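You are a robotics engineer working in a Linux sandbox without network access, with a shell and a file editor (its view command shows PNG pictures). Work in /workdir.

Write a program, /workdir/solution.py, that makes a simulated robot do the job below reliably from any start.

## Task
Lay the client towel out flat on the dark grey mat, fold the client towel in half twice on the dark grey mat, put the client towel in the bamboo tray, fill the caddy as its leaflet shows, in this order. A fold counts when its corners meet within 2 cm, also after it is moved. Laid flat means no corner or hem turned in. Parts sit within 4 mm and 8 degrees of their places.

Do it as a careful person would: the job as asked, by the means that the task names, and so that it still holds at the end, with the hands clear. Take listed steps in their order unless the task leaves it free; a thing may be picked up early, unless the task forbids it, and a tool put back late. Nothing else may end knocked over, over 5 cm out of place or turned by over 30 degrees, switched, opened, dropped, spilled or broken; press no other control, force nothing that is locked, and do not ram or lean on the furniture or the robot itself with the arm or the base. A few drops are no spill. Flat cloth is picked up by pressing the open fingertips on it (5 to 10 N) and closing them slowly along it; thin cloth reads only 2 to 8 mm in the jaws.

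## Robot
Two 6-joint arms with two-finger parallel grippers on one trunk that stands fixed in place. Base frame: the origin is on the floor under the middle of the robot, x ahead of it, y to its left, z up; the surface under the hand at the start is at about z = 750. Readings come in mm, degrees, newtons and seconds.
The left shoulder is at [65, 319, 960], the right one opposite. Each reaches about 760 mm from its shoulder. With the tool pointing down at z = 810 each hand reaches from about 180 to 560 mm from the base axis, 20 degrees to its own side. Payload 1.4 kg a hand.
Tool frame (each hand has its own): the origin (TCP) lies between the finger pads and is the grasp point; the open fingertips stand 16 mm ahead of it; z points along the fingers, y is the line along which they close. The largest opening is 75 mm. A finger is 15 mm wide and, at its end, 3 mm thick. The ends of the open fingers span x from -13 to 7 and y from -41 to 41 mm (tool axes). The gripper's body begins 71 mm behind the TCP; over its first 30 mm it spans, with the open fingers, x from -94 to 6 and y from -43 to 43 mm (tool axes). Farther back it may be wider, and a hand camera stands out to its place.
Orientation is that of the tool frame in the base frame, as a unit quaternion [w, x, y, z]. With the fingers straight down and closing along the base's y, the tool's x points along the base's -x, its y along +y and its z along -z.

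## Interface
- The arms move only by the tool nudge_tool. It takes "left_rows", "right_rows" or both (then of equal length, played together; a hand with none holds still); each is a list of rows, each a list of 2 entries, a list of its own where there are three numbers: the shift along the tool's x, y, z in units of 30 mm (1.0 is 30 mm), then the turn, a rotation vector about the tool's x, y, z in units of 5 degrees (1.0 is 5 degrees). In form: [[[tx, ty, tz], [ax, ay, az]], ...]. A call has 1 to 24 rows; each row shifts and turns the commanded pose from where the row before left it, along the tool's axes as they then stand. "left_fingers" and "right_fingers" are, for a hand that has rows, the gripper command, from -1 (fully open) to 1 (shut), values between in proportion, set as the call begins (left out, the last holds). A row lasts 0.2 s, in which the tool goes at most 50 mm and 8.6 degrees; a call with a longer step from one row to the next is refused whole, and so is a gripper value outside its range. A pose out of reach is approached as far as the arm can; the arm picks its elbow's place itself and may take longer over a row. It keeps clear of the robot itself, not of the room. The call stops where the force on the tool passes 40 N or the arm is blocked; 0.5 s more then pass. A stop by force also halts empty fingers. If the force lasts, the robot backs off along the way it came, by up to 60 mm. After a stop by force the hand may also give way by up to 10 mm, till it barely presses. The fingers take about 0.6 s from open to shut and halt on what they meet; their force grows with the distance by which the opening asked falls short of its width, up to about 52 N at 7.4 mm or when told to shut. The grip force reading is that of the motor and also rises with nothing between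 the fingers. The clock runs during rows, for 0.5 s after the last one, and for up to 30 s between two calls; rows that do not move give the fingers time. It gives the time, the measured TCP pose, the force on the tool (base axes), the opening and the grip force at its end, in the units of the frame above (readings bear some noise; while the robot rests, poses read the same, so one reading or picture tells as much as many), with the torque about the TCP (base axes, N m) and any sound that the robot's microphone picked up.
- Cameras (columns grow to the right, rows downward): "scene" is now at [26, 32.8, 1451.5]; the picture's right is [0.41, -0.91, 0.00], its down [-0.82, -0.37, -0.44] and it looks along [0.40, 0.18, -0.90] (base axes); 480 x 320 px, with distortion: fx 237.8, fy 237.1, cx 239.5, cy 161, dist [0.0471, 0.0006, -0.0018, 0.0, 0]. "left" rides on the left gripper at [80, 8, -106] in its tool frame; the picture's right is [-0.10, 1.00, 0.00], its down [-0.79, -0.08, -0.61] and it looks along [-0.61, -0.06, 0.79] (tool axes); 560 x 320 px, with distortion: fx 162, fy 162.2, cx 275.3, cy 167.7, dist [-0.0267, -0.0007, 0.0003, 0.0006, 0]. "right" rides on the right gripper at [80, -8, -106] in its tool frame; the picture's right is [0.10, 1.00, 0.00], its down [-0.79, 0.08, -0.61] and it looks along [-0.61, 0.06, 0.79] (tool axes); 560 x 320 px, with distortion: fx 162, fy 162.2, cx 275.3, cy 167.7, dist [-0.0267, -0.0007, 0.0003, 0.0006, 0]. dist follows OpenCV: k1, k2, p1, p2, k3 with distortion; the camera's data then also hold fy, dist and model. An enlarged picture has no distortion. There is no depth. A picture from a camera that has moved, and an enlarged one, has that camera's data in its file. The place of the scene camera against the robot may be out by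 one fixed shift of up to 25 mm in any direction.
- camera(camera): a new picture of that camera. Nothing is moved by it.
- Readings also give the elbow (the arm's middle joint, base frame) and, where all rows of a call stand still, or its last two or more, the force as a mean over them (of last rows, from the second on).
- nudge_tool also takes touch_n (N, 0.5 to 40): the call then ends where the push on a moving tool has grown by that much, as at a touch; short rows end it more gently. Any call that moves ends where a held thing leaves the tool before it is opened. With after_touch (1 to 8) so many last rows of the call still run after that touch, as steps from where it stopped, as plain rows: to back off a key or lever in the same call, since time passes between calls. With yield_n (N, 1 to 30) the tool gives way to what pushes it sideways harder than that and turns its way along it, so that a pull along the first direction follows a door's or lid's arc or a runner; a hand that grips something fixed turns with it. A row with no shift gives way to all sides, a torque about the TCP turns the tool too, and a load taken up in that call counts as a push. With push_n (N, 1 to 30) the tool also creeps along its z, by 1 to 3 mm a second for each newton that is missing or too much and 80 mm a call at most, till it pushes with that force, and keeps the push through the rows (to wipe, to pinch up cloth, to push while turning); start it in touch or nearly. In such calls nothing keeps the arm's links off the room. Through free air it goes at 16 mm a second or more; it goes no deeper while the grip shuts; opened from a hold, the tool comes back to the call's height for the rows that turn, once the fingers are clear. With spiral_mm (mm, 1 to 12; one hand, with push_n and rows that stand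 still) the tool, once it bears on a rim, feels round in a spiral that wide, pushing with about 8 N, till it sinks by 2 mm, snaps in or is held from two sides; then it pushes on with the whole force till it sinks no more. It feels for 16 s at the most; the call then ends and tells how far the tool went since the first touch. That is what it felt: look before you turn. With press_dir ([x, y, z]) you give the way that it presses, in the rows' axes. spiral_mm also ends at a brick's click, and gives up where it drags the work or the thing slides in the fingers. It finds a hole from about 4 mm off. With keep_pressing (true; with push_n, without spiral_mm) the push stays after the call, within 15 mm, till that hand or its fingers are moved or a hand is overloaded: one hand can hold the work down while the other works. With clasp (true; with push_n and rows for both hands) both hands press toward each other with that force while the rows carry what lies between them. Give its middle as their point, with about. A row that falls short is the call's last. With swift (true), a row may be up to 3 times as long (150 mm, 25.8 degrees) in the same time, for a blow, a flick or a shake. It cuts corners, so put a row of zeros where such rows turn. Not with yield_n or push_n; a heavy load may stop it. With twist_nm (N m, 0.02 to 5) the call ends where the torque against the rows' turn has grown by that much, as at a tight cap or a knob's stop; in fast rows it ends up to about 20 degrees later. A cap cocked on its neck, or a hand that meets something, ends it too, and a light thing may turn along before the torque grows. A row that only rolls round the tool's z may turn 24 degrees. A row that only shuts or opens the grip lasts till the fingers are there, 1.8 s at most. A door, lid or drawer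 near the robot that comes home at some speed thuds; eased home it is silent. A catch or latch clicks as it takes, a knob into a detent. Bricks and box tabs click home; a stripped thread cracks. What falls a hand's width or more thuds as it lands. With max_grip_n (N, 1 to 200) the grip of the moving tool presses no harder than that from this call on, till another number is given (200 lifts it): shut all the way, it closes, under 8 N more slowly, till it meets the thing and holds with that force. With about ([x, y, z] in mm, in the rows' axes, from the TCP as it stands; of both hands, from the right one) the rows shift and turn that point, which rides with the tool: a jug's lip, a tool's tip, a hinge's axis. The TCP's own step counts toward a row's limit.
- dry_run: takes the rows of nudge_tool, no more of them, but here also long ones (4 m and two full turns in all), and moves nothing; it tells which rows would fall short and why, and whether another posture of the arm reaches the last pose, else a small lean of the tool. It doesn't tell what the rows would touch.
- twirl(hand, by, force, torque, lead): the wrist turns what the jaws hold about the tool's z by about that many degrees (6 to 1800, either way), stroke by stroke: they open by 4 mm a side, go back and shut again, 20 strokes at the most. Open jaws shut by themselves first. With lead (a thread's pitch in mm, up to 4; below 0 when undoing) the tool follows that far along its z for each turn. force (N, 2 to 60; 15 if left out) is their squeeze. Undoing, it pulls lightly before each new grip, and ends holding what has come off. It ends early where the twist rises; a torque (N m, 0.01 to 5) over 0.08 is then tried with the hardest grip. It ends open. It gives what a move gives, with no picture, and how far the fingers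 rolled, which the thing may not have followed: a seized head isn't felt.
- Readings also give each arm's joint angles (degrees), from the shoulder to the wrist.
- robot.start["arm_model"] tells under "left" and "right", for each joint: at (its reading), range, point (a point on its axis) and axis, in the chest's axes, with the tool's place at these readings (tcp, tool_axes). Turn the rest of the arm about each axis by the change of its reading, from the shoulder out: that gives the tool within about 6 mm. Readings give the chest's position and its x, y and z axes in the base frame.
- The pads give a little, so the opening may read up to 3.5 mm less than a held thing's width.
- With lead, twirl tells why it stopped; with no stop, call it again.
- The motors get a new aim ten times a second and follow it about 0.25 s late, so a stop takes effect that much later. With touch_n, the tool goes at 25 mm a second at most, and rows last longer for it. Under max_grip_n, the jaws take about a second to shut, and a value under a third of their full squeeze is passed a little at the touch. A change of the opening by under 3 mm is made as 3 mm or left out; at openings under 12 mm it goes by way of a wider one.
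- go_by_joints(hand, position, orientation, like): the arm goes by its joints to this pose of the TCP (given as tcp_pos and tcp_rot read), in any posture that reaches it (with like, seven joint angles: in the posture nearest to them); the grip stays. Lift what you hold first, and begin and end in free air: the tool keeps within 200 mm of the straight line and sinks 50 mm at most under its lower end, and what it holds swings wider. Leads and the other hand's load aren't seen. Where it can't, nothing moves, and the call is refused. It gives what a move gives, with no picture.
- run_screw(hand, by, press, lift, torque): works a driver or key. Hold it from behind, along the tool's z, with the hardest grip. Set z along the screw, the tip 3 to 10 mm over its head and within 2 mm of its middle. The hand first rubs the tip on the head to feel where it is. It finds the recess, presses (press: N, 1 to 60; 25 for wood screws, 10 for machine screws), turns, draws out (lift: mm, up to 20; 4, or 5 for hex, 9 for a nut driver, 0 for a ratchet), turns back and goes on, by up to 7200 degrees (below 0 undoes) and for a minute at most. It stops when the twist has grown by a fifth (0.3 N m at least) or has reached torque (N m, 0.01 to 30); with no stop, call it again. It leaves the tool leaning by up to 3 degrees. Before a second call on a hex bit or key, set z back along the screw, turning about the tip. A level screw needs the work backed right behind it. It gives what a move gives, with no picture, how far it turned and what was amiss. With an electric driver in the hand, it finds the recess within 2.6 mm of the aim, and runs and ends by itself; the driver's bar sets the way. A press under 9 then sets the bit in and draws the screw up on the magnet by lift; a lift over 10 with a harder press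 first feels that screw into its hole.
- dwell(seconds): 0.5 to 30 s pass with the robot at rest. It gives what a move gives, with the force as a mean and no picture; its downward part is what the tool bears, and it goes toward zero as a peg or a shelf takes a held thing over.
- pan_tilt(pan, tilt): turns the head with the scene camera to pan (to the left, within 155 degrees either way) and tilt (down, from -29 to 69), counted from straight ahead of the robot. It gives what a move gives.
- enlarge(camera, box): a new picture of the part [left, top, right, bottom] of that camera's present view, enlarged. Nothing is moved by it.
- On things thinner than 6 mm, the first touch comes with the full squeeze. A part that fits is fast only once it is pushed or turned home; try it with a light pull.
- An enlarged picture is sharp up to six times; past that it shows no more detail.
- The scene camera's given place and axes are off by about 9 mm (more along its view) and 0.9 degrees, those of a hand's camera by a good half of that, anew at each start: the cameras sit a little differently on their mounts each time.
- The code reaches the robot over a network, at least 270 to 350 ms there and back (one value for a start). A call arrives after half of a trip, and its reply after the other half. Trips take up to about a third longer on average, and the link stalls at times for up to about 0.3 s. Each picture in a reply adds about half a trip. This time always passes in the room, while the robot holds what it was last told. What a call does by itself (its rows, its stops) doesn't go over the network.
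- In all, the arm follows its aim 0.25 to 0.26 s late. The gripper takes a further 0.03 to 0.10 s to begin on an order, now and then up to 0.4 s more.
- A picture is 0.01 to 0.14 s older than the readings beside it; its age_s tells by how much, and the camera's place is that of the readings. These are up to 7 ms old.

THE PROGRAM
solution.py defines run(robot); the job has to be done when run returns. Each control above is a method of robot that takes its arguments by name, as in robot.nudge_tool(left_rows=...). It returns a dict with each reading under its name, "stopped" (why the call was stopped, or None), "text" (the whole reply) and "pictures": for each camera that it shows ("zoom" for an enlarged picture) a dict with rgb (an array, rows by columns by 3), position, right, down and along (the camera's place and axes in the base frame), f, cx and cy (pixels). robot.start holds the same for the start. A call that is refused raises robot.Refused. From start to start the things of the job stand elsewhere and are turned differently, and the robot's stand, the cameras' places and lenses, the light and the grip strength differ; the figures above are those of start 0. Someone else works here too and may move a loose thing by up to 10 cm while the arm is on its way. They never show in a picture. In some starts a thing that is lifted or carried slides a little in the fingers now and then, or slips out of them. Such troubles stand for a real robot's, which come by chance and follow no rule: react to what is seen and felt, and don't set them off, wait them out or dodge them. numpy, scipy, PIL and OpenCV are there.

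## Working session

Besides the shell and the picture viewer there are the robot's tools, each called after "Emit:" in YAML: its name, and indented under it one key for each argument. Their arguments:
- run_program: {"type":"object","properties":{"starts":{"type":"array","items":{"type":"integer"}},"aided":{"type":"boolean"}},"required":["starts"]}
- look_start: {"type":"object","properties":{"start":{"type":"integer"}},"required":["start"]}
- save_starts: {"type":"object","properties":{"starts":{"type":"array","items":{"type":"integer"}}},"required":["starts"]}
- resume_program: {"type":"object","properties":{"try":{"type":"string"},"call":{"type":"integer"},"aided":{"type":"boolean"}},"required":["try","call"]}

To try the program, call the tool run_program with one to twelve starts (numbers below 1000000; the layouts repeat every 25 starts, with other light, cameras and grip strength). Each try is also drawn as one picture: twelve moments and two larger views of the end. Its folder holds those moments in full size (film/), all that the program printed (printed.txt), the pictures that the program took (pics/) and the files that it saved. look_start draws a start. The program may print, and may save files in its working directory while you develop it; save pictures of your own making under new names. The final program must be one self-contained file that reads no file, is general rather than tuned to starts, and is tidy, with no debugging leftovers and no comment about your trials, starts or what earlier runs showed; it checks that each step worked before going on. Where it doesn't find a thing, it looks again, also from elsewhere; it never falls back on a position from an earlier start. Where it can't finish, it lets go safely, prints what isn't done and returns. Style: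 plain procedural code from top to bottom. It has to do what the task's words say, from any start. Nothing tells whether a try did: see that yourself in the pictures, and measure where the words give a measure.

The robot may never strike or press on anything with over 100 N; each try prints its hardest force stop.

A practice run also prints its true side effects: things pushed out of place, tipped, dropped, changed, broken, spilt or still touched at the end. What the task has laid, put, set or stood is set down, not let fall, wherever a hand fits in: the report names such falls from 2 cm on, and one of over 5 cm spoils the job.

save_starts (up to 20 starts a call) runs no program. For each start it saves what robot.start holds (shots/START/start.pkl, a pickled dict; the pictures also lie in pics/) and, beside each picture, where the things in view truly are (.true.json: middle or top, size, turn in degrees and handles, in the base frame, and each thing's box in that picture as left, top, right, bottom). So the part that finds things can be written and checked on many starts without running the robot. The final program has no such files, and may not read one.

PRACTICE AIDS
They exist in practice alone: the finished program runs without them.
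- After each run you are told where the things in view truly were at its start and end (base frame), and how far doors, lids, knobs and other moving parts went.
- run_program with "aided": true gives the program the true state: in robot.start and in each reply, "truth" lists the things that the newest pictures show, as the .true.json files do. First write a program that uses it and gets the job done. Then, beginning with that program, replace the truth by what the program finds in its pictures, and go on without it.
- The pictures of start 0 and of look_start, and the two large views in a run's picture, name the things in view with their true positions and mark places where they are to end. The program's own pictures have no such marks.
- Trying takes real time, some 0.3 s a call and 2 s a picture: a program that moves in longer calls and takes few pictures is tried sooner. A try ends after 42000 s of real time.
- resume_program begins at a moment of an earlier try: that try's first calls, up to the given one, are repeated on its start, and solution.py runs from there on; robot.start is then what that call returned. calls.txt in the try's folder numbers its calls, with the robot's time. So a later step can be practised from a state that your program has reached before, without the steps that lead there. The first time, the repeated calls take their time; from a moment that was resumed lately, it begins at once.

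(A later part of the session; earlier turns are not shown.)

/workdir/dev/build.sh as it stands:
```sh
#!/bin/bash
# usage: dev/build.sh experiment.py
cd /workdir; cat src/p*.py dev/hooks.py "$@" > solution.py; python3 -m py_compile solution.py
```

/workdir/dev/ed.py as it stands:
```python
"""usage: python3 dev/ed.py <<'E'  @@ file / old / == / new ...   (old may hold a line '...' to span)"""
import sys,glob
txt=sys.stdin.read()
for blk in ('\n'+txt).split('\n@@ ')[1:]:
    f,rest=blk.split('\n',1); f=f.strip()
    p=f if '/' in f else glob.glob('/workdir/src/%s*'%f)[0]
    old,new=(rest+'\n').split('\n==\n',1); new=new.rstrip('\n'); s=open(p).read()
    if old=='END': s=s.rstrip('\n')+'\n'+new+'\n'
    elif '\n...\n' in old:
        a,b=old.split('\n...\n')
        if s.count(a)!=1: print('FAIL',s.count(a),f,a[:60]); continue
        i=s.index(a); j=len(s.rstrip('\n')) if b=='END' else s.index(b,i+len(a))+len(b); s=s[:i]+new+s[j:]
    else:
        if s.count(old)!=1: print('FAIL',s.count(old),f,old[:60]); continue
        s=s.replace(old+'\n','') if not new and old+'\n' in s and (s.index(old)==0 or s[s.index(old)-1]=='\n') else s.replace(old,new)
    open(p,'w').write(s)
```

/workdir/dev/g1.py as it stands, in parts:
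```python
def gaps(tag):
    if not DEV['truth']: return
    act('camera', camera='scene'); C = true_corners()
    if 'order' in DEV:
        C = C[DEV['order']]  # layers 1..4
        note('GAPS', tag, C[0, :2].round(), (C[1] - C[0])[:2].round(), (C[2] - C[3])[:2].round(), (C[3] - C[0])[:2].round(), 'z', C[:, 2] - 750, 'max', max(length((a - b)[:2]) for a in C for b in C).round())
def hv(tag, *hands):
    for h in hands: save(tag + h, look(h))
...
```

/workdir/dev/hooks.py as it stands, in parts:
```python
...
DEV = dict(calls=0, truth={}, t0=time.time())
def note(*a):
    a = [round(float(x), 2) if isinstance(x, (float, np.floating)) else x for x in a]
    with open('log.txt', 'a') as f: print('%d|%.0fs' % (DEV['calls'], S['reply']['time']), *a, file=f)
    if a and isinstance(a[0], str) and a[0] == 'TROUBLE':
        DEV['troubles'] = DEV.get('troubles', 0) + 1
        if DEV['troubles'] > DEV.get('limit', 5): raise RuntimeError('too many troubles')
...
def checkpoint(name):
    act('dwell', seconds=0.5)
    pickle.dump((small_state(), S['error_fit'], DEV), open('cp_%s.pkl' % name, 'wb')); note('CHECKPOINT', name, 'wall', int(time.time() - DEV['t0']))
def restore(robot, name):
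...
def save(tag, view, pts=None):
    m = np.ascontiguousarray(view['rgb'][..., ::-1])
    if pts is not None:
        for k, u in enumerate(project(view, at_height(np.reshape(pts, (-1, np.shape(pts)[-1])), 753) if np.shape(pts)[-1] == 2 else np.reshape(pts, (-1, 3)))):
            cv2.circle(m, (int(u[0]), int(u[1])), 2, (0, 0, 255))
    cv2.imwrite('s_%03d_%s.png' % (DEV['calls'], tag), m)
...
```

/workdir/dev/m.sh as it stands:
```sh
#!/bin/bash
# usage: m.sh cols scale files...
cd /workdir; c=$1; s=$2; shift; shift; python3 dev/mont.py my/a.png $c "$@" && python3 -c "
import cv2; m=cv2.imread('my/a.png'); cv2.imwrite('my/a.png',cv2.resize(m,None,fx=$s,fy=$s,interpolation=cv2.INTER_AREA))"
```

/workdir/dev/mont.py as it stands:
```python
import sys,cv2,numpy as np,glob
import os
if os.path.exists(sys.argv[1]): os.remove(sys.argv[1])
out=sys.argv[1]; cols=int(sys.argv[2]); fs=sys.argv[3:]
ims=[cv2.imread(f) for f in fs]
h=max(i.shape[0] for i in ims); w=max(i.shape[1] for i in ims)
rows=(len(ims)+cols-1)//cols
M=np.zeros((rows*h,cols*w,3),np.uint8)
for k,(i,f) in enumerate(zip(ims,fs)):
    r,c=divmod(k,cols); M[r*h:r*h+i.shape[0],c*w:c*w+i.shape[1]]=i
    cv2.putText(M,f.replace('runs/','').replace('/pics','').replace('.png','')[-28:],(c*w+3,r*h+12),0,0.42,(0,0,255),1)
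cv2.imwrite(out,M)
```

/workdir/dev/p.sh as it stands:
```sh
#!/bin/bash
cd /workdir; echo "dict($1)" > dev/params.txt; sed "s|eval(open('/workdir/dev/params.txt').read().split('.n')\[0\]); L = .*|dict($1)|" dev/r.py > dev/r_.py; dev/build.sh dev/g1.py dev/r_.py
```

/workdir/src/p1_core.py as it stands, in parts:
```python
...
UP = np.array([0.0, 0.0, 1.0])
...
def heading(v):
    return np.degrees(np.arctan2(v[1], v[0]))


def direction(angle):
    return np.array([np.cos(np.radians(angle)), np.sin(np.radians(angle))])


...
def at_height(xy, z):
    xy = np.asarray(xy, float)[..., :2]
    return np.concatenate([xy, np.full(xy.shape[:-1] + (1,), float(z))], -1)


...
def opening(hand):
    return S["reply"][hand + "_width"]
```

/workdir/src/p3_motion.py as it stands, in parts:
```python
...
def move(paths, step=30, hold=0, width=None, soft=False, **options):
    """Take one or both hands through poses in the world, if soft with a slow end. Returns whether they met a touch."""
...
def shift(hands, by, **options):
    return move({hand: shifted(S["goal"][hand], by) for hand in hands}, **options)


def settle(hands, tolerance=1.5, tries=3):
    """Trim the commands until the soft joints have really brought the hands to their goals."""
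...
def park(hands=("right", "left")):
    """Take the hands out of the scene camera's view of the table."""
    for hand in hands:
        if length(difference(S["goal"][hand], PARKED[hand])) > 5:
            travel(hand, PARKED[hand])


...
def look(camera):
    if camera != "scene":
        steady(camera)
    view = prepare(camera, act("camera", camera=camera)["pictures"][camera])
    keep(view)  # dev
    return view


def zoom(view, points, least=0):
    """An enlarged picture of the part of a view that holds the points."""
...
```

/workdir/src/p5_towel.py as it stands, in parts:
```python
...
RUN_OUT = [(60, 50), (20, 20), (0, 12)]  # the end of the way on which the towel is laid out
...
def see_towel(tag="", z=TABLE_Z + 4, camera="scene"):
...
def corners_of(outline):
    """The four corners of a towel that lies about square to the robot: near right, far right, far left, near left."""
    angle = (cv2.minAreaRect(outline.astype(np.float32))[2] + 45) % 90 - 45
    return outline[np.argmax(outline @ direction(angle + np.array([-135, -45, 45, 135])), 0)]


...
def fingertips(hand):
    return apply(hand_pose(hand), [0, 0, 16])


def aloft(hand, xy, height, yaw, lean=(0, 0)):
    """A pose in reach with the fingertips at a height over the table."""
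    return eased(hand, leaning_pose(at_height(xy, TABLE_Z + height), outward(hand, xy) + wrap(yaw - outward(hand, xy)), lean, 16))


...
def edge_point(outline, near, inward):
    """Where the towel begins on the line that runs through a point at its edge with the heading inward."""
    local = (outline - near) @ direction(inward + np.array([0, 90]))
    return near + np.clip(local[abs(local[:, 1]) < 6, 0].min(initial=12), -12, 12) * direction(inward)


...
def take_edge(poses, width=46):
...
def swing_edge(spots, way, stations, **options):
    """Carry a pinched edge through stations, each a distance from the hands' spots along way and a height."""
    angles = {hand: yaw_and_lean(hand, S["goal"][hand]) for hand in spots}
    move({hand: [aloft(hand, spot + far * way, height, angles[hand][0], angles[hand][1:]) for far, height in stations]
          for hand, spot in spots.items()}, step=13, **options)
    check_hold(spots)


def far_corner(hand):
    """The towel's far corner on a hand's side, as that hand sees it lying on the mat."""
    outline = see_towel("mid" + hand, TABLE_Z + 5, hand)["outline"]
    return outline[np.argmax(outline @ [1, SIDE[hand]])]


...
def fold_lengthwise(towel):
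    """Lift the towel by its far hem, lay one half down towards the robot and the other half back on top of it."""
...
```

Emit:
resume_program:
  try: "050_start0"
  call: 300
  aided: true

```text
start 0: the program ran to its end; ended at 841 s after 76 calls; force stops 0; side effects: towel tray was pushed out of place; picture: runs/055_start0/film.png
truly, at the start (base frame, mm): client towel middle [377.0, 177.0, 774.0], its own corners [[275.0, 150.0, 753.0], [400.0, 201.0, 753.0], [509.0, 234.0, 753.0], [272.0, 138.0, 753.0]], 22% lying open; dark grey mat top [380.0, 250.0, 750.0], turned -90.0 degrees; bamboo tray top [395.0, -98.0, 754.0], turned -110.0 degrees; manicure caddy middle [445.0, 593.0, 770.0], turned -92.0 degrees; base coat bottle middle [262.0, 658.0, 797.0], turned 111.0 degrees; cherry polish bottle middle [396.0, 388.0, 789.0], turned 161.0 degrees; top coat bottle middle [210.0, 575.0, 797.0], turned -2.0 degrees; nail prep bottle middle [337.0, 662.0, 797.0], turned -92.0 degrees; small oil bottle middle [247.0, 441.0, 764.0], turned 179.0 degrees; hand cream tube middle [203.0, 621.0, 800.0], turned 87.0 degrees; nail dusting brush middle [205.0, 758.0, 765.0], turned -3.0 degrees; bamboo tray middle [395.0, -98.0, 760.0], turned -110.0 degrees; caddy board middle [345.0, 596.0, 754.0], turned -92.0 degrees
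truly, at the end (base frame, mm): client towel middle [411.0, 332.0, 764.0], its own corners [[488.0, 417.0, 767.0], [456.0, 430.0, 764.0], [457.0, 427.0, 753.0], [500.0, 401.0, 786.0]], 27% lying open; dark grey mat top [380.0, 250.0, 750.0], turned -90.0 degrees; bamboo tray top [375.0, -243.0, 754.0], turned -2.0 degrees; manicure caddy middle [445.0, 593.0, 770.0], turned -92.0 degrees; base coat bottle middle [262.0, 658.0, 797.0], turned 111.0 degrees; cherry polish bottle middle [301.0, 751.0, 789.0], turned -158.0 degrees; top coat bottle middle [210.0, 575.0, 797.0], turned -2.0 degrees; nail prep bottle middle [337.0, 662.0, 797.0], turned -92.0 degrees; small oil bottle middle [300.0, 560.0, 797.0], turned 2.0 degrees; hand cream tube middle [203.0, 621.0, 800.0], turned 87.0 degrees; nail dusting brush middle [205.0, 758.0, 765.0], turned -3.0 degrees; bamboo tray middle [375.0, -243.0, 760.0], turned -2.0 degrees; caddy board middle [345.0, 596.0, 754.0], turned -92.0 degrees
```

```bash
cd /workdir; grep -v "locate\|SEEN" runs/055_start0/log.txt | cut -c1-200 | tail -40; R=/workdir/runs/055_start0; dev/m.sh 3 0.6 $R/s_*_{mid,laid,op,fold}*.png
```

```text
300|693s restored /workdir/runs/050_start0/cp_flat5.pkl 0.3
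302|693s TOWEL state [[524, 30, 753], [533, 426, 753], [240, 425, 757], [235, 36, 767]] open 1.0 top 767.0 sides [396. 293. 389. 289.]
311|714s pinch right [500.8  46.  765. ] [88.9  0.4 20. ] [2.1 0.9 7.6] [1.3 0.1 4.3] shut [2.6 2.7 4.4] w 3.1
321|740s pinch left [506.1 407.6 766. ] [-91.1   0.    0. ] [-0.5  0.3  6.9] [-0.9  0.8  4.9] shut [0.4 2.5 5.4] w 3.9
323|745s TOWEL sheet [[495, 45, 1015], [510, 421, 1005], [451, 445, 779], [466, 51, 761]] open 0.16 top 1030.0 sides [376.  64. 394.  30.]
328|753s TOWEL midright [[307, 45, 835], [322, 425, 832], [460, 445, 753], [477, 51, 753]] open 0.66 top 859.0 sides [380. 139. 394. 170.]
330|753s TOWEL midleft [[307, 45, 835], [322, 425, 832], [460, 445, 753], [477, 51, 753]] open 0.66 top 859.0 sides [380. 139. 394. 170.]
330|753s ENDS1 {'right': -177.9344438888277, 'left': 178.82253357801903} [494.7  53.3] [475.8 444.4]
331|753s GAPS f1mid [460. 445.] [-138.  -20.] [-170.   -6.] [  17. -394.] z [ 3. 82. 85.  3.] max 428.0
333|763s laid [ 0.3  0.5 21.9] [-0.2  0.2 22.5]
347|787s TOWEL fold1 [[492, 67, 759], [469, 437, 761], [476, 445, 753], [471, 52, 753]] open 0.47 top 780.0 sides [371.  11. 393.  26.]
348|787s GAPS fold1 [476. 445.] [-7. -8.] [21. 15.] [  -5. -393.] z [ 3. 11.  9.  3.] max 393.0
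349|790s CHECKPOINT strip6 wall 396
357|810s pinch left [425.3  76.  766. ] [-0.4  0.   0. ] [-0.9  1.   7.6] [-1.   1.2  6.3] shut [-2.7  4.1  6.7] w 8.6
361|815s TOWEL midleft [[499, 200, 892], [464, 427, 760], [474, 436, 753], [466, 175, 896]] open 0.32 top 899.0 sides [230.  13. 261.  41.]
361|815s ENDS2 [489.1  52. ] [425.1  51. ] [-65.   25.2] [490.6 439.6] w 7.4
362|815s GAPS f2mid [474. 436.] [-10.  -9.] [32. 25.] [  -7. -261.] z [  3.  10. 142. 146.] max 261.0
364|823s laid [ 0.  -0.3 25.7]
374|838s TOWEL fold2 [[507, 426, 767], [475, 439, 764], [476, 436, 753], [519, 410, 786]] open 0.27 top 800.0 sides [35.  3. 50. 20.]
375|838s GAPS fold2 [476. 436.] [-1.  3.] [-12.  16.] [ 43. -26.] z [ 3. 14. 17. 36.] max 53.0
376|841s CHECKPOINT stack6 wall 586
```

View /workdir/my/a.png

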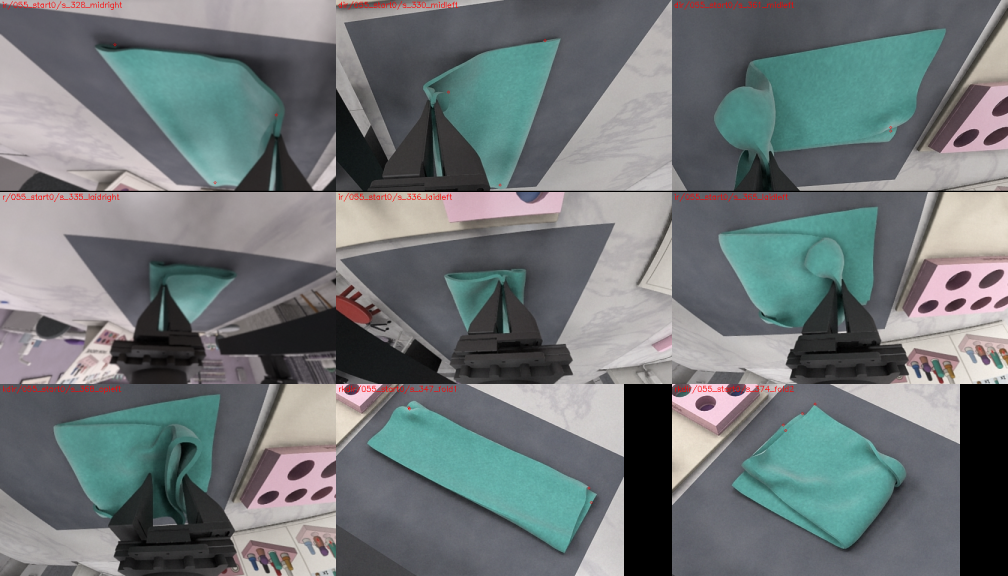

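```bash
cd /workdir && sed -n '/^def lay_edge/,/^def fold_lengthwise/p; /^def fold_crosswise/,/^def slide/p' runs/047_start0/solution.py; grep -A8 "^def drop_edge" runs/047_start0/solution.py; grep "pinch\|ENDS\|laid\|f2mid" runs/04[78]_start0/log.txt | cut -c1-200
```

```text
def fold_crosswise(strip):
    """Pinch the strip's right end and turn it over on to the left end like a page."""
    aside, over = DEV.get("aside", 52), DEV.get("over", -3)
    start, yaw = end_of(strip, -1, aside)
    way = direction(yaw + 90)
    pinch("left", aloft("left", start + (35 + DEV.get("ftail", 5)) * way, 0, yaw))
    gaps("f2pinched")  # dev
    move({"left": [aloft("left", start + far * way, height, yaw) for far, height in ((45, 40), (85, 100), (150, 122))]}, step=14)
    check_hold(["left"])
    end, yaw = end_of(see_towel("mid", TABLE_Z + 7, "left"), 1, aside)
    note("ENDS", start, end, yaw, "w", opening("left")); over -= DEV.get("ftail", 5) - 5  # dev
    way = direction(yaw + 90)
    move({"left": [aloft("left", end + (over - short) * way, height, yaw) for short, height in ((195, 122), (135, 95), (95, 58), (80, 30))]}, step=14, soft=True)
    settle(["left"], 2)
    check_hold(["left"])
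    gaps("f2laid")  # dev
    shift(["left"], at_height(32 * way, 0), step=11, width=75, hold=2)
    shift(["left"], at_height(45 * way, 4), step=8)


def slide_stack(stack, xy):
runs/047_start0/log.txt:263|611s pinch right [508.4  57.9 764.5] [88.   0.9 25. ] [0.7 0.8 6.4] [0.4 0.9 3.6] shut [3.  3.8 4.4] w 5.1
runs/047_start0/log.txt:271|634s pinch left [520.8 416.8 766. ] [-92.   0.   0.] [-0.1 -0.8  6.8] [-0.2 -0.8  4.5] shut [3.9 1.6 5.1] w 3.9
runs/047_start0/log.txt:272|634s GAPS f1pinched [270. 444. 754.] [260.  -6.] [265.   1.] [ -13. -397.] z [4. 2. 3. 3.] max 477.0
runs/047_start0/log.txt:277|637s ENDS {'right': array([254.5,  50.9]), 'left': array([269.6, 441.7])}
runs/047_start0/log.txt:284|648s GAPS f1laid [262. 442. 754.] [53. 12.] [49. 17.] [  -5. -397.] z [ 4. 22. 17.  3.] max 413.0
runs/047_start0/log.txt:307|700s pinch left [316.8  69.5 766. ] [1.4 0.  0. ] [0.3 0.7 7.5] [0.  0.8 5.7] shut [-1.6  2.9  5.9] w 6.6
runs/047_start0/log.txt:308|700s GAPS f2pinched [262. 431. 754.] [-2.  8.] [-9. 22.] [   8. -391.] z [ 4. 10. 37.  3.] max 399.0
runs/047_start0/log.txt:312|705s ENDS [317.4  44.5] [328.7 444.4] -3.02 6.2
runs/048_start0/log.txt:263|608s pinch right [508.3  53.9 764.5] [88.   0.9 25. ] [1.  0.8 5.8] [0.9 1.  2.2] shut [-1.3  3.8  1.7] w 6.2
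runs/048_start0/log.txt:273|636s pinch left [520.9 420.8 766. ] [-92.   0.   0.] [-2.2 -0.3  7.2] [-2.7 -0.2  5.4] shut [-1.1  1.6  5.5] w 6.6
runs/048_start0/log.txt:278|639s ENDS1 {'right': array([19.1, 22.1]), 'left': array([-18.3,  25.8])} {'right': array([255.7,  50.7]), 'left': array([275.8, 443. ])}
runs/048_start0/log.txt:282|649s laid [1.5 1.5] [-0.5 -1. ]
runs/048_start0/log.txt:314|714s pinch left [319.9  68.5 766. ] [-2.7  0.   0. ] [-1.6  0.3  6.7] [-1.4  1.1  5.2] shut [-3.1  2.8  5. ] w 5.9
runs/048_start0/log.txt:318|720s ENDS2 [254.9  48.6] -0.09 62.42 24.01 [272.  431.6] w 5.9
runs/048_start0/log.txt:319|720s GAPS f2mid [272. 430.] [58. 10.] [54. 85.] [  19. -266.] z [  5.  15. 121. 125.] max 279.0
runs/048_start0/log.txt:323|730s laid [1.2 0.4]
runs/048_start0/log.txt:374|835s pinch right [ 350.5 -154.1  766. ] [0. 0. 0.] [ 0.1 -0.8 27. ] [-0.  -0.5 26.2] shut [-1.5 -0.  23.3] w 0.0
runs/048_start0/log.txt:386|859s pinch right [ 356.1 -162.4  766. ] [0. 0. 0.] [ 0.5 -0.5 31.3] [ 0.6 -0.9 30.1] shut [ 0.2 -1.6 25.2] w 0.8
runs/048_start0/log.txt:398|879s pinch right [ 361.7 -170.7  766. ] [-0.  0.  0.] [ 0.4 -0.2 29.6] [ 0.4 -0.3 29.1] shut [-0.8 -0.8 26. ] w 3.1
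runs/048_start0/log.txt:420|929s pinch left [483.   56.7 766. ] [-7.2  0.   0. ] [-0.6 -0.1  4.1] [-1.1 -0.3  0. ] shut [-1.7  0.6  0.5] w 0.8
runs/048_start0/log.txt:435|963s pinch left [484.8  59.6 766. ] [-6.2  0.   0. ] [-0.9 -1.1  2.1] [ 0.2 -0.2  0.1] shut [ 0.1 -0.5  0.2] w 0.0
runs/048_start0/log.txt:448|998s pinch left [384.4 202.2 766. ] [-97.4   0.    0. ] [-0.1  2.1  5.7] [-0.3  1.9  4.2] shut [6.8 0.7 4.4] w 7.0
runs/048_start0/log.txt:463|1036s pinch right [425.4  51.7 765.9] [79.9  0.9  4.9] [3.  2.3 3.4] [2.4 1.8 0.8] shut [-2.6  1.4  0.1] w 5.5
runs/048_start0/log.txt:490|1097s pinch right [302.1  31.5 766. ] [62.2  0.   0. ] [-1.1 -0.4  3.3] [-0.6 -1.2  1.8] shut [-1.6 -0.   1.9] w 10.5
runs/048_start0/log.txt:498|1118s pinch left [280.4 405.7 766. ] [-66.3   0.    0. ] [-2.3 -0.1  0.9] [-2.6  0.   0.3] shut [-0.9  0.4  0.4] w 7.0
runs/048_start0/log.txt:525|1182s pinch left [443.1 124.1 766. ] [-23.7   0.    0. ] [-1.1  0.9  1.7] [-1.3  0.4  0.5] shut [-0.4  0.6  1. ] w 3.5
runs/048_start0/log.txt:540|1224s pinch right [245.4  97.5 763.1] [167.8 -34.2   7.4] [-1.   0.5  9.7] [-0.9  1.6  7.3] shut [ 0.7 15.   7.1] w 7.4
runs/048_start0/log.txt:566|1283s pinch right [314.9 -65.3 766. ] [55.2  0.   0. ] [-1.6  0.1  3.3] [-1.1 -0.   2.4] shut [-2.1  0.6  2.6] w 3.9
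runs/048_start0/log.txt:576|1304s pinch left [478.4 233.9 766. ] [15.5  0.   0. ] [ 1.  -0.8  1.8] [ 1.  -0.8  0.3] shut [ 1.8 -1.4  0.4] w 5.9
runs/048_start0/log.txt:604|1367s pinch right [383.6  53.1 766. ] [103.   0.   0.] [-0.2  0.5  6.8] [0.2 0.1 5.5] shut [ 0.1 -0.9  5.2] w 4.7
runs/048_start0/log.txt:612|1389s pinch left [305.  393.5 766. ] [-77.   0.   0.] [-0.6 -0.6  4.3] [-0.8 -0.   3.8] shut [1.4 1.6 3.7] w 4.3
runs/048_start0/log.txt:645|1470s pinch left [510.5  48.5 765.8] [-49.5   6.5  -7.6] [ 0.5 -0.5  3.7] [0.7 0.6 1.6] shut [ 1.5 -1.   2. ] w 3.9
runs/048_start0/log.txt:660|1513s pinch right [295.8  44.1 766. ] [29.5  0.   0. ] [-0.7  0.5  3.1] [-0.4 -0.   1.4] shut [0.1 0.5 2. ] w 6.2
runs/048_start0/log.txt:686|1569s pinch right [300.9 -44.9 766. ] [74.5  0.   0. ] [-0.7 -1.2  3.2] [-0.8 -1.6  2. ] shut [-2.8 -1.2  2.1] w 3.5
runs/048_start0/log.txt:694|1592s pinch left [468.3 268.3 766. ] [33.2  0.   0. ] [0.8 0.9 4.5] [0.6 0.8 2.7] shut [-4.4  0.2  3.4] w 3.5
runs/048_start0/log.txt:723|1657s pinch right [562.8  43.4 762.3] [92.7 -1.9 40. ] [-1.2 -0.1  6.4] [-1.3  0.6  2.1] shut [-0.9  1.1  2.5] w 3.5
runs/048_start0/log.txt:733|1683s pinch left [562.  414.5 766. ] [-99.2   0.    0. ] [2.  1.5 8.2] [1.4 1.9 4.9] shut [1.1 3.7 5.2] w 4.3
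runs/048_start0/log.txt:762|1751s pinch right [329.7  71.8 766. ] [86.6  0.   0. ] [-0.5 -0.2  7.9] [-0.7 -0.7  5.3] shut [-2.3 -1.6  5.9] w 6.2
runs/048_start0/log.txt:770|1774s pinch left [350.4 425.1 766. ] [-93.4   0.    0. ] [-0.6 -0.3  6.8] [-0.7 -0.   5.8] shut [-3.9  0.6  5.7] w 3.9
runs/048_start0/log.txt:801|1842s pinch right [501.4  56.5 765.8] [-68.6  -3.7   9.3] [-6.8 -1.5  4.1] [-7.1 -1.9  2.1] shut [-4.6  1.8  0.8] w 3.9
runs/048_start0/log.txt:809|1864s pinch left [507.9 428.2 766. ] [-94.6   0.    0. ] [ 0.2 -0.4  6.5] [-0.3 -0.4  4.5] shut [-4.7  3.   4.9] w 4.3
runs/048_start0/log.txt:838|1936s pinch left [570.8  81.8 765. ] [-39.3  15.5 -12.7] [-0.4  0.4  4.1] [-0.6  0.5  2.3] shut [ 1.4 -0.3  2.4] w 5.1
runs/048_start0/log.txt:853|1980s pinch right [339.7  13.2 766. ] [72.  0.  0.] [ 1.3 -1.2  2.8] [ 1.5 -1.6  1.5] shut [-1.6 -0.9  1.2] w 5.1
runs/048_start0/log.txt:878|2038s pinch right [314.7 -31.1 766. ] [76.1  0.   0. ] [ 0.1 -0.5  2.9] [-0.2 -0.5  1.7] shut [-1.2 -0.3  2.1] w 4.7
runs/048_start0/log.txt:887|2062s pinch left [475.4 272.7 766. ] [16.9  0.   0. ] [-1.  -0.9  2. ] [-1.3 -0.5  0.6] shut [-0.3 -1.4  0.9] w 5.1
runs/048_start0/log.txt:915|2125s pinch right [368.1  51.  766. ] [100.4   0.    0. ] [-1.  -0.2  7.7] [-0.7 -0.7  5.4] shut [-1.7 -2.3  5.6] w 5.9
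runs/048_start0/log.txt:924|2148s pinch left [304.8 395.2 766. ] [-79.6   0.    0. ] [-0.7 -0.   4.9] [-1.1  0.4  3.9] shut [0.5 2.2 4. ] w 4.3
runs/048_start0/log.txt:953|2215s pinch right [502.3  43.2 765.9] [-71.4  -1.6   4.7] [-2.6  0.8  3.5] [-2.9  0.4  1. ] shut [-6.2  3.6  1.8] w 3.5
runs/048_start0/log.txt:962|2238s pinch left [529.8 411.8 765.9] [-106.5    1.4    4.8] [2.  0.8 7.4] [1.9 1.2 4.4] shut [1.2 4.9 5.2] w 4.3
```

```bash
cd /workdir && python3 dev/ed.py <<'E'
@@ p5
[(282, 255), (220, 225)] + RUN_OUT
==
[(285, 283), (228, 250)] + RUN_OUT
@@ p5
[(181, 255), (119, 225), (0, 95)]
==
[(245, 285), (150, 240), (0, 95)]
E
cat > dev/r.py <<'E'
def run(robot):
    restore(robot, 'flat5'); DEV['stop'] = 1000; DEV['films'] = 1
    try:
        t = see_towel('state')
        fold_lengthwise(t); hv('op', 'right', 'left'); park(); t = see_towel('fold1', 755); gaps('fold1'); checkpoint('strip6')
    except Exception:
        note(traceback.format_exc()[-600:])
E
python3 dev/ed.py <<'E'
@@ dev/g1.py
    for h in hands: save(tag + h, look(h))
==
    for h in hands: save(tag + h, zoom(look(h), fingertips(h), least=260))
E
dev/build.sh dev/g1.py dev/r.py
```

```text
(no output)
```

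Emit:
resume_program:
  try: "050_start0"
  call: 300
  aided: true

```text
start 0: the program ran to its end; ended at 802 s after 59 calls; force stops 0; side effects: towel tray was pushed out of place; picture: runs/056_start0/film.png
truly, at the start (base frame, mm): client towel middle [377.0, 177.0, 774.0], its own corners [[275.0, 150.0, 753.0], [400.0, 201.0, 753.0], [509.0, 234.0, 753.0], [272.0, 138.0, 753.0]], 22% lying open; dark grey mat top [380.0, 250.0, 750.0], turned -90.0 degrees; bamboo tray top [395.0, -98.0, 754.0], turned -110.0 degrees; manicure caddy middle [445.0, 593.0, 770.0], turned -92.0 degrees; base coat bottle middle [262.0, 658.0, 797.0], turned 111.0 degrees; cherry polish bottle middle [396.0, 388.0, 789.0], turned 161.0 degrees; top coat bottle middle [210.0, 575.0, 797.0], turned -2.0 degrees; nail prep bottle middle [337.0, 662.0, 797.0], turned -92.0 degrees; small oil bottle middle [247.0, 441.0, 764.0], turned 179.0 degrees; hand cream tube middle [203.0, 621.0, 800.0], turned 87.0 degrees; nail dusting brush middle [205.0, 758.0, 765.0], turned -3.0 degrees; bamboo tray middle [395.0, -98.0, 760.0], turned -110.0 degrees; caddy board middle [345.0, 596.0, 754.0], turned -92.0 degrees
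truly, at the end (base frame, mm): client towel middle [427.0, 239.0, 756.0], its own corners [[488.0, 47.0, 759.0], [497.0, 434.0, 758.0], [499.0, 431.0, 753.0], [492.0, 39.0, 753.0]], 52% lying open; dark grey mat top [380.0, 250.0, 750.0], turned -90.0 degrees; bamboo tray top [375.0, -243.0, 754.0], turned -2.0 degrees; manicure caddy middle [445.0, 593.0, 770.0], turned -92.0 degrees; base coat bottle middle [262.0, 658.0, 797.0], turned 111.0 degrees; cherry polish bottle middle [301.0, 751.0, 789.0], turned -158.0 degrees; top coat bottle middle [210.0, 575.0, 797.0], turned -2.0 degrees; nail prep bottle middle [337.0, 662.0, 797.0], turned -92.0 degrees; small oil bottle middle [300.0, 560.0, 797.0], turned 2.0 degrees; hand cream tube middle [203.0, 621.0, 800.0], turned 87.0 degrees; nail dusting brush middle [205.0, 758.0, 765.0], turned -3.0 degrees; bamboo tray middle [375.0, -243.0, 760.0], turned -2.0 degrees; caddy board middle [345.0, 596.0, 754.0], turned -92.0 degrees
```

```bash
cd /workdir; grep -v "locate\|SEEN\|TOWEL mid" runs/056_start0/log.txt | cut -c1-200 | tail -40; R=/workdir/runs/056_start0; dev/m.sh 3 0.6 $R/s_*_{sheet,laid,op,fold}*.png
```

```text
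300|693s restored /workdir/runs/050_start0/cp_flat5.pkl 0.3
302|693s TOWEL state [[524, 30, 753], [533, 426, 753], [240, 425, 757], [235, 36, 767]] open 1.0 top 767.0 sides [396. 293. 389. 289.]
305|702s       swinging [0.9 0.9 1. ] [37.9, 63.5, 0.0, 35.0, 67.6, 76.2, -43.9]
312|715s pinch right [500.8  46.  765. ] [88.9  0.4 20. ] [0.6 0.5 5.9] [-0.1  0.4  4.5] shut [3.7 4.7 3.8] w 2.7
320|741s pinch left [506.1 407.6 766. ] [-91.1   0.    0. ] [ 0.3 -1.3  6.6] [-0.3 -1.   4.5] shut [1.6 0.6 5.2] w 6.6
322|747s TOWEL sheet [[553, 44, 1045], [570, 417, 1025], [522, 441, 797], [508, 50, 795]] open 0.18 top 1055.0 sides [373.  54. 391.  45.]
330|757s ENDS1 {'right': -177.64855733520736, 'left': 177.14431040902983} [514.6  51. ] [504.9 439.6]
331|757s GAPS f1mid [506. 441.] [-188.  -19.] [-209.   -3.] [  10. -394.] z [ 3. 75. 88.  3.] max 444.0
335|769s laid [-1.6 -0.1 20.9] [ 1.4 -1.  21.4]
343|777s       swinging [-2.1 -1.7 -0.3] [40.9, 67.7, 0.0, 30.5, 67.3, 75.9, -42.9]
357|799s TOWEL fold1 [[507, 56, 759], [516, 443, 758], [518, 440, 753], [511, 48, 753]] open 0.52 top 775.0 sides [387.   4. 392.   9.]
358|799s GAPS fold1 [518. 440.] [-2.  3.] [-4.  8.] [  -7. -392.] z [3. 8. 9. 3.] max 395.0
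359|802s CHECKPOINT strip6 wall 414
```

View /workdir/my/a.png

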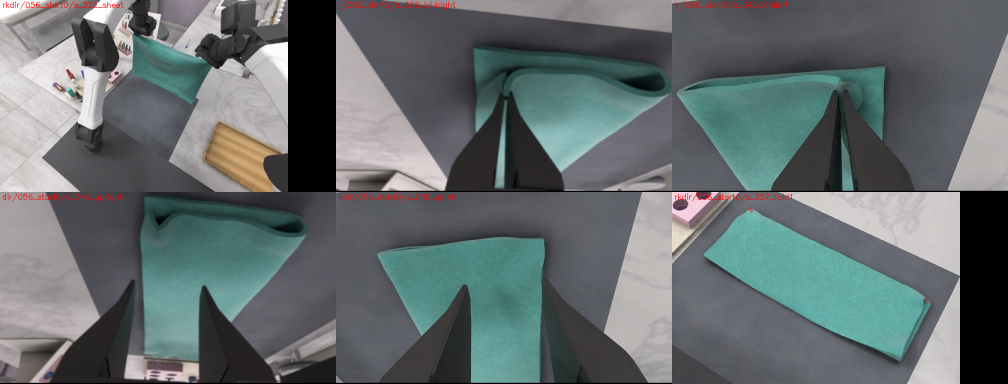

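```bash
cd /workdir && cat > dev/r.py <<'E'
def run(robot):
    P = eval(open('/workdir/dev/params.txt').read().split('\n')[0]); L = 0
    restore(robot, 'strip6'); DEV['stop'] = 1000; DEV['films'] = 1; note('params', P)
    try:
        strip = see_towel('fold1', 755)
        _, right, left, _ = corners_of(strip["outline"])
        yaw = heading(left - right) - 90
        across, way = direction(yaw), direction(yaw + 90)
        edge = edge_point(strip["outline"], right - P['aside'] * across, yaw + 90)
        spots = take_edge({"left": aloft("left", edge + P['inset'] * way, 0, yaw)}, P['width'])
        seat = spots["left"] - right
        hv("pp", "left"); gaps('pinched')
        swing_edge(spots, way, [(18, 50), (68, 112), (142, 135)])
        left = far_corner("left")
        note("ENDS2", right, edge, seat, left, "w", opening("left")); gaps("f2mid")
        spot = left + (seat @ across + 2) * across - ((spots["left"] - edge) @ way + P['short']) * way
        move({'left': [aloft('left', spot + far * way, h, yaw, -k * P['lean'] * way) for far, h, k in [(-140, 140, .3), (-70, 105, .7), (-22, 60, 1), (0, P['h'], 1)]]}, step=13, soft=True)
        settle(['left'], 2); note('tips', fingertips('left'), spot); hv('laid', 'left'); gaps('laid')
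        shift(['left'], at_height(P['fwd'] * way, P['up']), step=11, width=P['open'], hold=2); hv('op', 'left'); gaps('open')
        shift(['left'], at_height(45 * way, 4), step=8); shift(['left'], 50 * UP); hv('end', 'left'); gaps('end')
    except Exception:
        note(traceback.format_exc()[-600:])
E
dev/p.sh "aside=64, inset=28, width=51, short=10, lean=45, h=26, fwd=15, up=12, open=45"
```

```text
(no output)
```

Emit:
resume_program:
  try: "056_start0"
  call: 359
  aided: true

```text
start 0: the program ran to its end; ended at 858 s after 39 calls; force stops 0; side effects: towel tray was pushed out of place; picture: runs/057_start0/film.png
truly, at the start (base frame, mm): client towel middle [377.0, 177.0, 774.0], its own corners [[275.0, 150.0, 753.0], [400.0, 201.0, 753.0], [509.0, 234.0, 753.0], [272.0, 138.0, 753.0]], 22% lying open; dark grey mat top [380.0, 250.0, 750.0], turned -90.0 degrees; bamboo tray top [395.0, -98.0, 754.0], turned -110.0 degrees; manicure caddy middle [445.0, 593.0, 770.0], turned -92.0 degrees; base coat bottle middle [262.0, 658.0, 797.0], turned 111.0 degrees; cherry polish bottle middle [396.0, 388.0, 789.0], turned 161.0 degrees; top coat bottle middle [210.0, 575.0, 797.0], turned -2.0 degrees; nail prep bottle middle [337.0, 662.0, 797.0], turned -92.0 degrees; small oil bottle middle [247.0, 441.0, 764.0], turned 179.0 degrees; hand cream tube middle [203.0, 621.0, 800.0], turned 87.0 degrees; nail dusting brush middle [205.0, 758.0, 765.0], turned -3.0 degrees; bamboo tray middle [395.0, -98.0, 760.0], turned -110.0 degrees; caddy board middle [345.0, 596.0, 754.0], turned -92.0 degrees
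truly, at the end (base frame, mm): client towel middle [430.0, 339.0, 762.0], its own corners [[510.0, 428.0, 775.0], [495.0, 436.0, 759.0], [496.0, 433.0, 753.0], [508.0, 416.0, 781.0]], 28% lying open; dark grey mat top [380.0, 250.0, 750.0], turned -90.0 degrees; bamboo tray top [375.0, -243.0, 754.0], turned -2.0 degrees; manicure caddy middle [445.0, 593.0, 770.0], turned -92.0 degrees; base coat bottle middle [262.0, 658.0, 797.0], turned 111.0 degrees; cherry polish bottle middle [301.0, 751.0, 789.0], turned -158.0 degrees; top coat bottle middle [210.0, 575.0, 797.0], turned -2.0 degrees; nail prep bottle middle [337.0, 662.0, 797.0], turned -92.0 degrees; small oil bottle middle [300.0, 560.0, 797.0], turned 2.0 degrees; hand cream tube middle [203.0, 621.0, 800.0], turned 87.0 degrees; nail dusting brush middle [205.0, 758.0, 765.0], turned -3.0 degrees; caddy board middle [345.0, 596.0, 754.0], turned -92.0 degrees; bamboo tray middle [375.0, -243.0, 760.0], turned -2.0 degrees; caddy leaflet middle [716.0, 613.0, 883.0], turned -78.0 degrees
```

```bash
cd /workdir; dev/p.sh "aside=64, inset=28, width=51, short=23, lean=0, h=28, fwd=32, up=0, open=75"
```

```text
(no output)
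```

Emit:
resume_program:
  try: "056_start0"
  call: 359
  aided: true

```text
start 0: the program ran to its end; ended at 851 s after 34 calls; force stops 0; side effects: towel tray was pushed out of place; picture: runs/058_start0/film.png
truly, at the start (base frame, mm): client towel middle [377.0, 177.0, 774.0], its own corners [[275.0, 150.0, 753.0], [400.0, 201.0, 753.0], [509.0, 234.0, 753.0], [272.0, 138.0, 753.0]], 22% lying open; dark grey mat top [380.0, 250.0, 750.0], turned -90.0 degrees; bamboo tray top [395.0, -98.0, 754.0], turned -110.0 degrees; manicure caddy middle [445.0, 593.0, 770.0], turned -92.0 degrees; base coat bottle middle [262.0, 658.0, 797.0], turned 111.0 degrees; cherry polish bottle middle [396.0, 388.0, 789.0], turned 161.0 degrees; top coat bottle middle [210.0, 575.0, 797.0], turned -2.0 degrees; nail prep bottle middle [337.0, 662.0, 797.0], turned -92.0 degrees; small oil bottle middle [247.0, 441.0, 764.0], turned 179.0 degrees; hand cream tube middle [203.0, 621.0, 800.0], turned 87.0 degrees; nail dusting brush middle [205.0, 758.0, 765.0], turned -3.0 degrees; bamboo tray middle [395.0, -98.0, 760.0], turned -110.0 degrees; caddy board middle [345.0, 596.0, 754.0], turned -92.0 degrees
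truly, at the end (base frame, mm): client towel middle [430.0, 329.0, 762.0], its own corners [[507.0, 420.0, 767.0], [497.0, 425.0, 759.0], [499.0, 423.0, 753.0], [505.0, 404.0, 781.0]], 27% lying open; dark grey mat top [380.0, 250.0, 750.0], turned -90.0 degrees; bamboo tray top [375.0, -243.0, 754.0], turned -2.0 degrees; manicure caddy middle [445.0, 593.0, 770.0], turned -92.0 degrees; base coat bottle middle [262.0, 658.0, 797.0], turned 111.0 degrees; cherry polish bottle middle [301.0, 751.0, 789.0], turned -158.0 degrees; top coat bottle middle [210.0, 575.0, 797.0], turned -2.0 degrees; nail prep bottle middle [337.0, 662.0, 797.0], turned -92.0 degrees; small oil bottle middle [300.0, 560.0, 797.0], turned 2.0 degrees; hand cream tube middle [203.0, 621.0, 800.0], turned 87.0 degrees; nail dusting brush middle [205.0, 758.0, 765.0], turned -3.0 degrees; caddy board middle [345.0, 596.0, 754.0], turned -92.0 degrees; bamboo tray middle [375.0, -243.0, 760.0], turned -2.0 degrees; caddy leaflet middle [716.0, 613.0, 883.0], turned -78.0 degrees
```

```bash
cd /workdir; cat runs/05[78]_start0/log.txt | grep -v "locate\|SEEN\|TOWEL\|restored" | cut -c1-170; for r in 57 58; do ls /workdir/runs/0${r}_start0/s_*_{pp,laid,op,end}left.png; done | sort > /tmp/l; dev/m.sh 4 0.5 $(cat /tmp/l)
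```

```text
359|802s params {'aside': 64, 'inset': 28, 'width': 51, 'short': 10, 'lean': 45, 'h': 26, 'fwd': 15, 'up': 12, 'open': 45}
370|824s pinch left [447.5  73.9 766. ] [-1.2  0.   0. ] [-0.8  0.4  8.9] [-0.9  0.7  5.9] shut [-2.4  5.1  6.4] w 6.6
374|826s GAPS pinched [516. 430.] [-2.  2.] [11. 11.] [ -25. -393.] z [3. 8. 6. 3.] max 396.0
377|832s ENDS2 [511.   48.5] [446.9  45.9] [-64.5  26.2] [516.1 438.2] w 6.2
378|832s GAPS f2mid [516. 430.] [-2.  2.] [60. 19.] [ -61. -260.] z [  3.   8. 114.  91.] max 269.0
382|843s tips [452.8 401.1 774.6] [452.3 400.7]
386|844s GAPS laid [516. 434.] [-2.  2.] [44. 14.] [-44. -74.] z [ 3.  9. 35. 62.] max 87.0
391|848s GAPS open [515. 442.] [-1.  3.] [12. 30.] [  1. -38.] z [ 3.  9. 31. 61.] max 41.0
394|855s       swinging [-0.4 -0.2  0.2] [-33.7, 62.0, 0.0, 51.0, 86.3, 56.2, -43.7]
398|856s GAPS end [515. 442.] [-1.  3.] [ 2. 12.] [ 12. -17.] z [ 3.  9. 25. 31.] max 24.0
359|802s params {'aside': 64, 'inset': 28, 'width': 51, 'short': 23, 'lean': 0, 'h': 28, 'fwd': 32, 'up': 0, 'open': 75}
370|824s pinch left [447.2  73.9 766. ] [-1.2  0.   0. ] [-0.6  0.3  9.3] [-0.6  1.   6.2] shut [-1.7  3.9  6.4] w 7.0
374|825s GAPS pinched [516. 431.] [-3.  1.] [10. 10.] [ -24. -394.] z [3. 9. 6. 3.] max 396.0
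377|831s ENDS2 [510.7  48.1] [446.6  45.9] [-64.2  26.7] [515.3 437.8] w 6.6
378|831s GAPS f2mid [516. 431.] [-3.  1.] [59. 20.] [ -60. -263.] z [  3.   9. 116.  93.] max 270.0
381|841s tips [452.1 387.2 776.3] [451.5 387.2]
384|841s GAPS laid [519. 431.] [-3.  2.] [37. 32.] [-37. -97.] z [ 3.  9. 22. 29.] max 105.0
388|845s GAPS open [519. 431.] [-3.  2.] [42. 93.] [-35. -97.] z [ 3.  9. 26. 28.] max 104.0
393|850s GAPS end [518. 432.] [-2.  2.] [ 2. 16.] [  6. -19.] z [ 3.  9. 17. 31.] max 22.0
```

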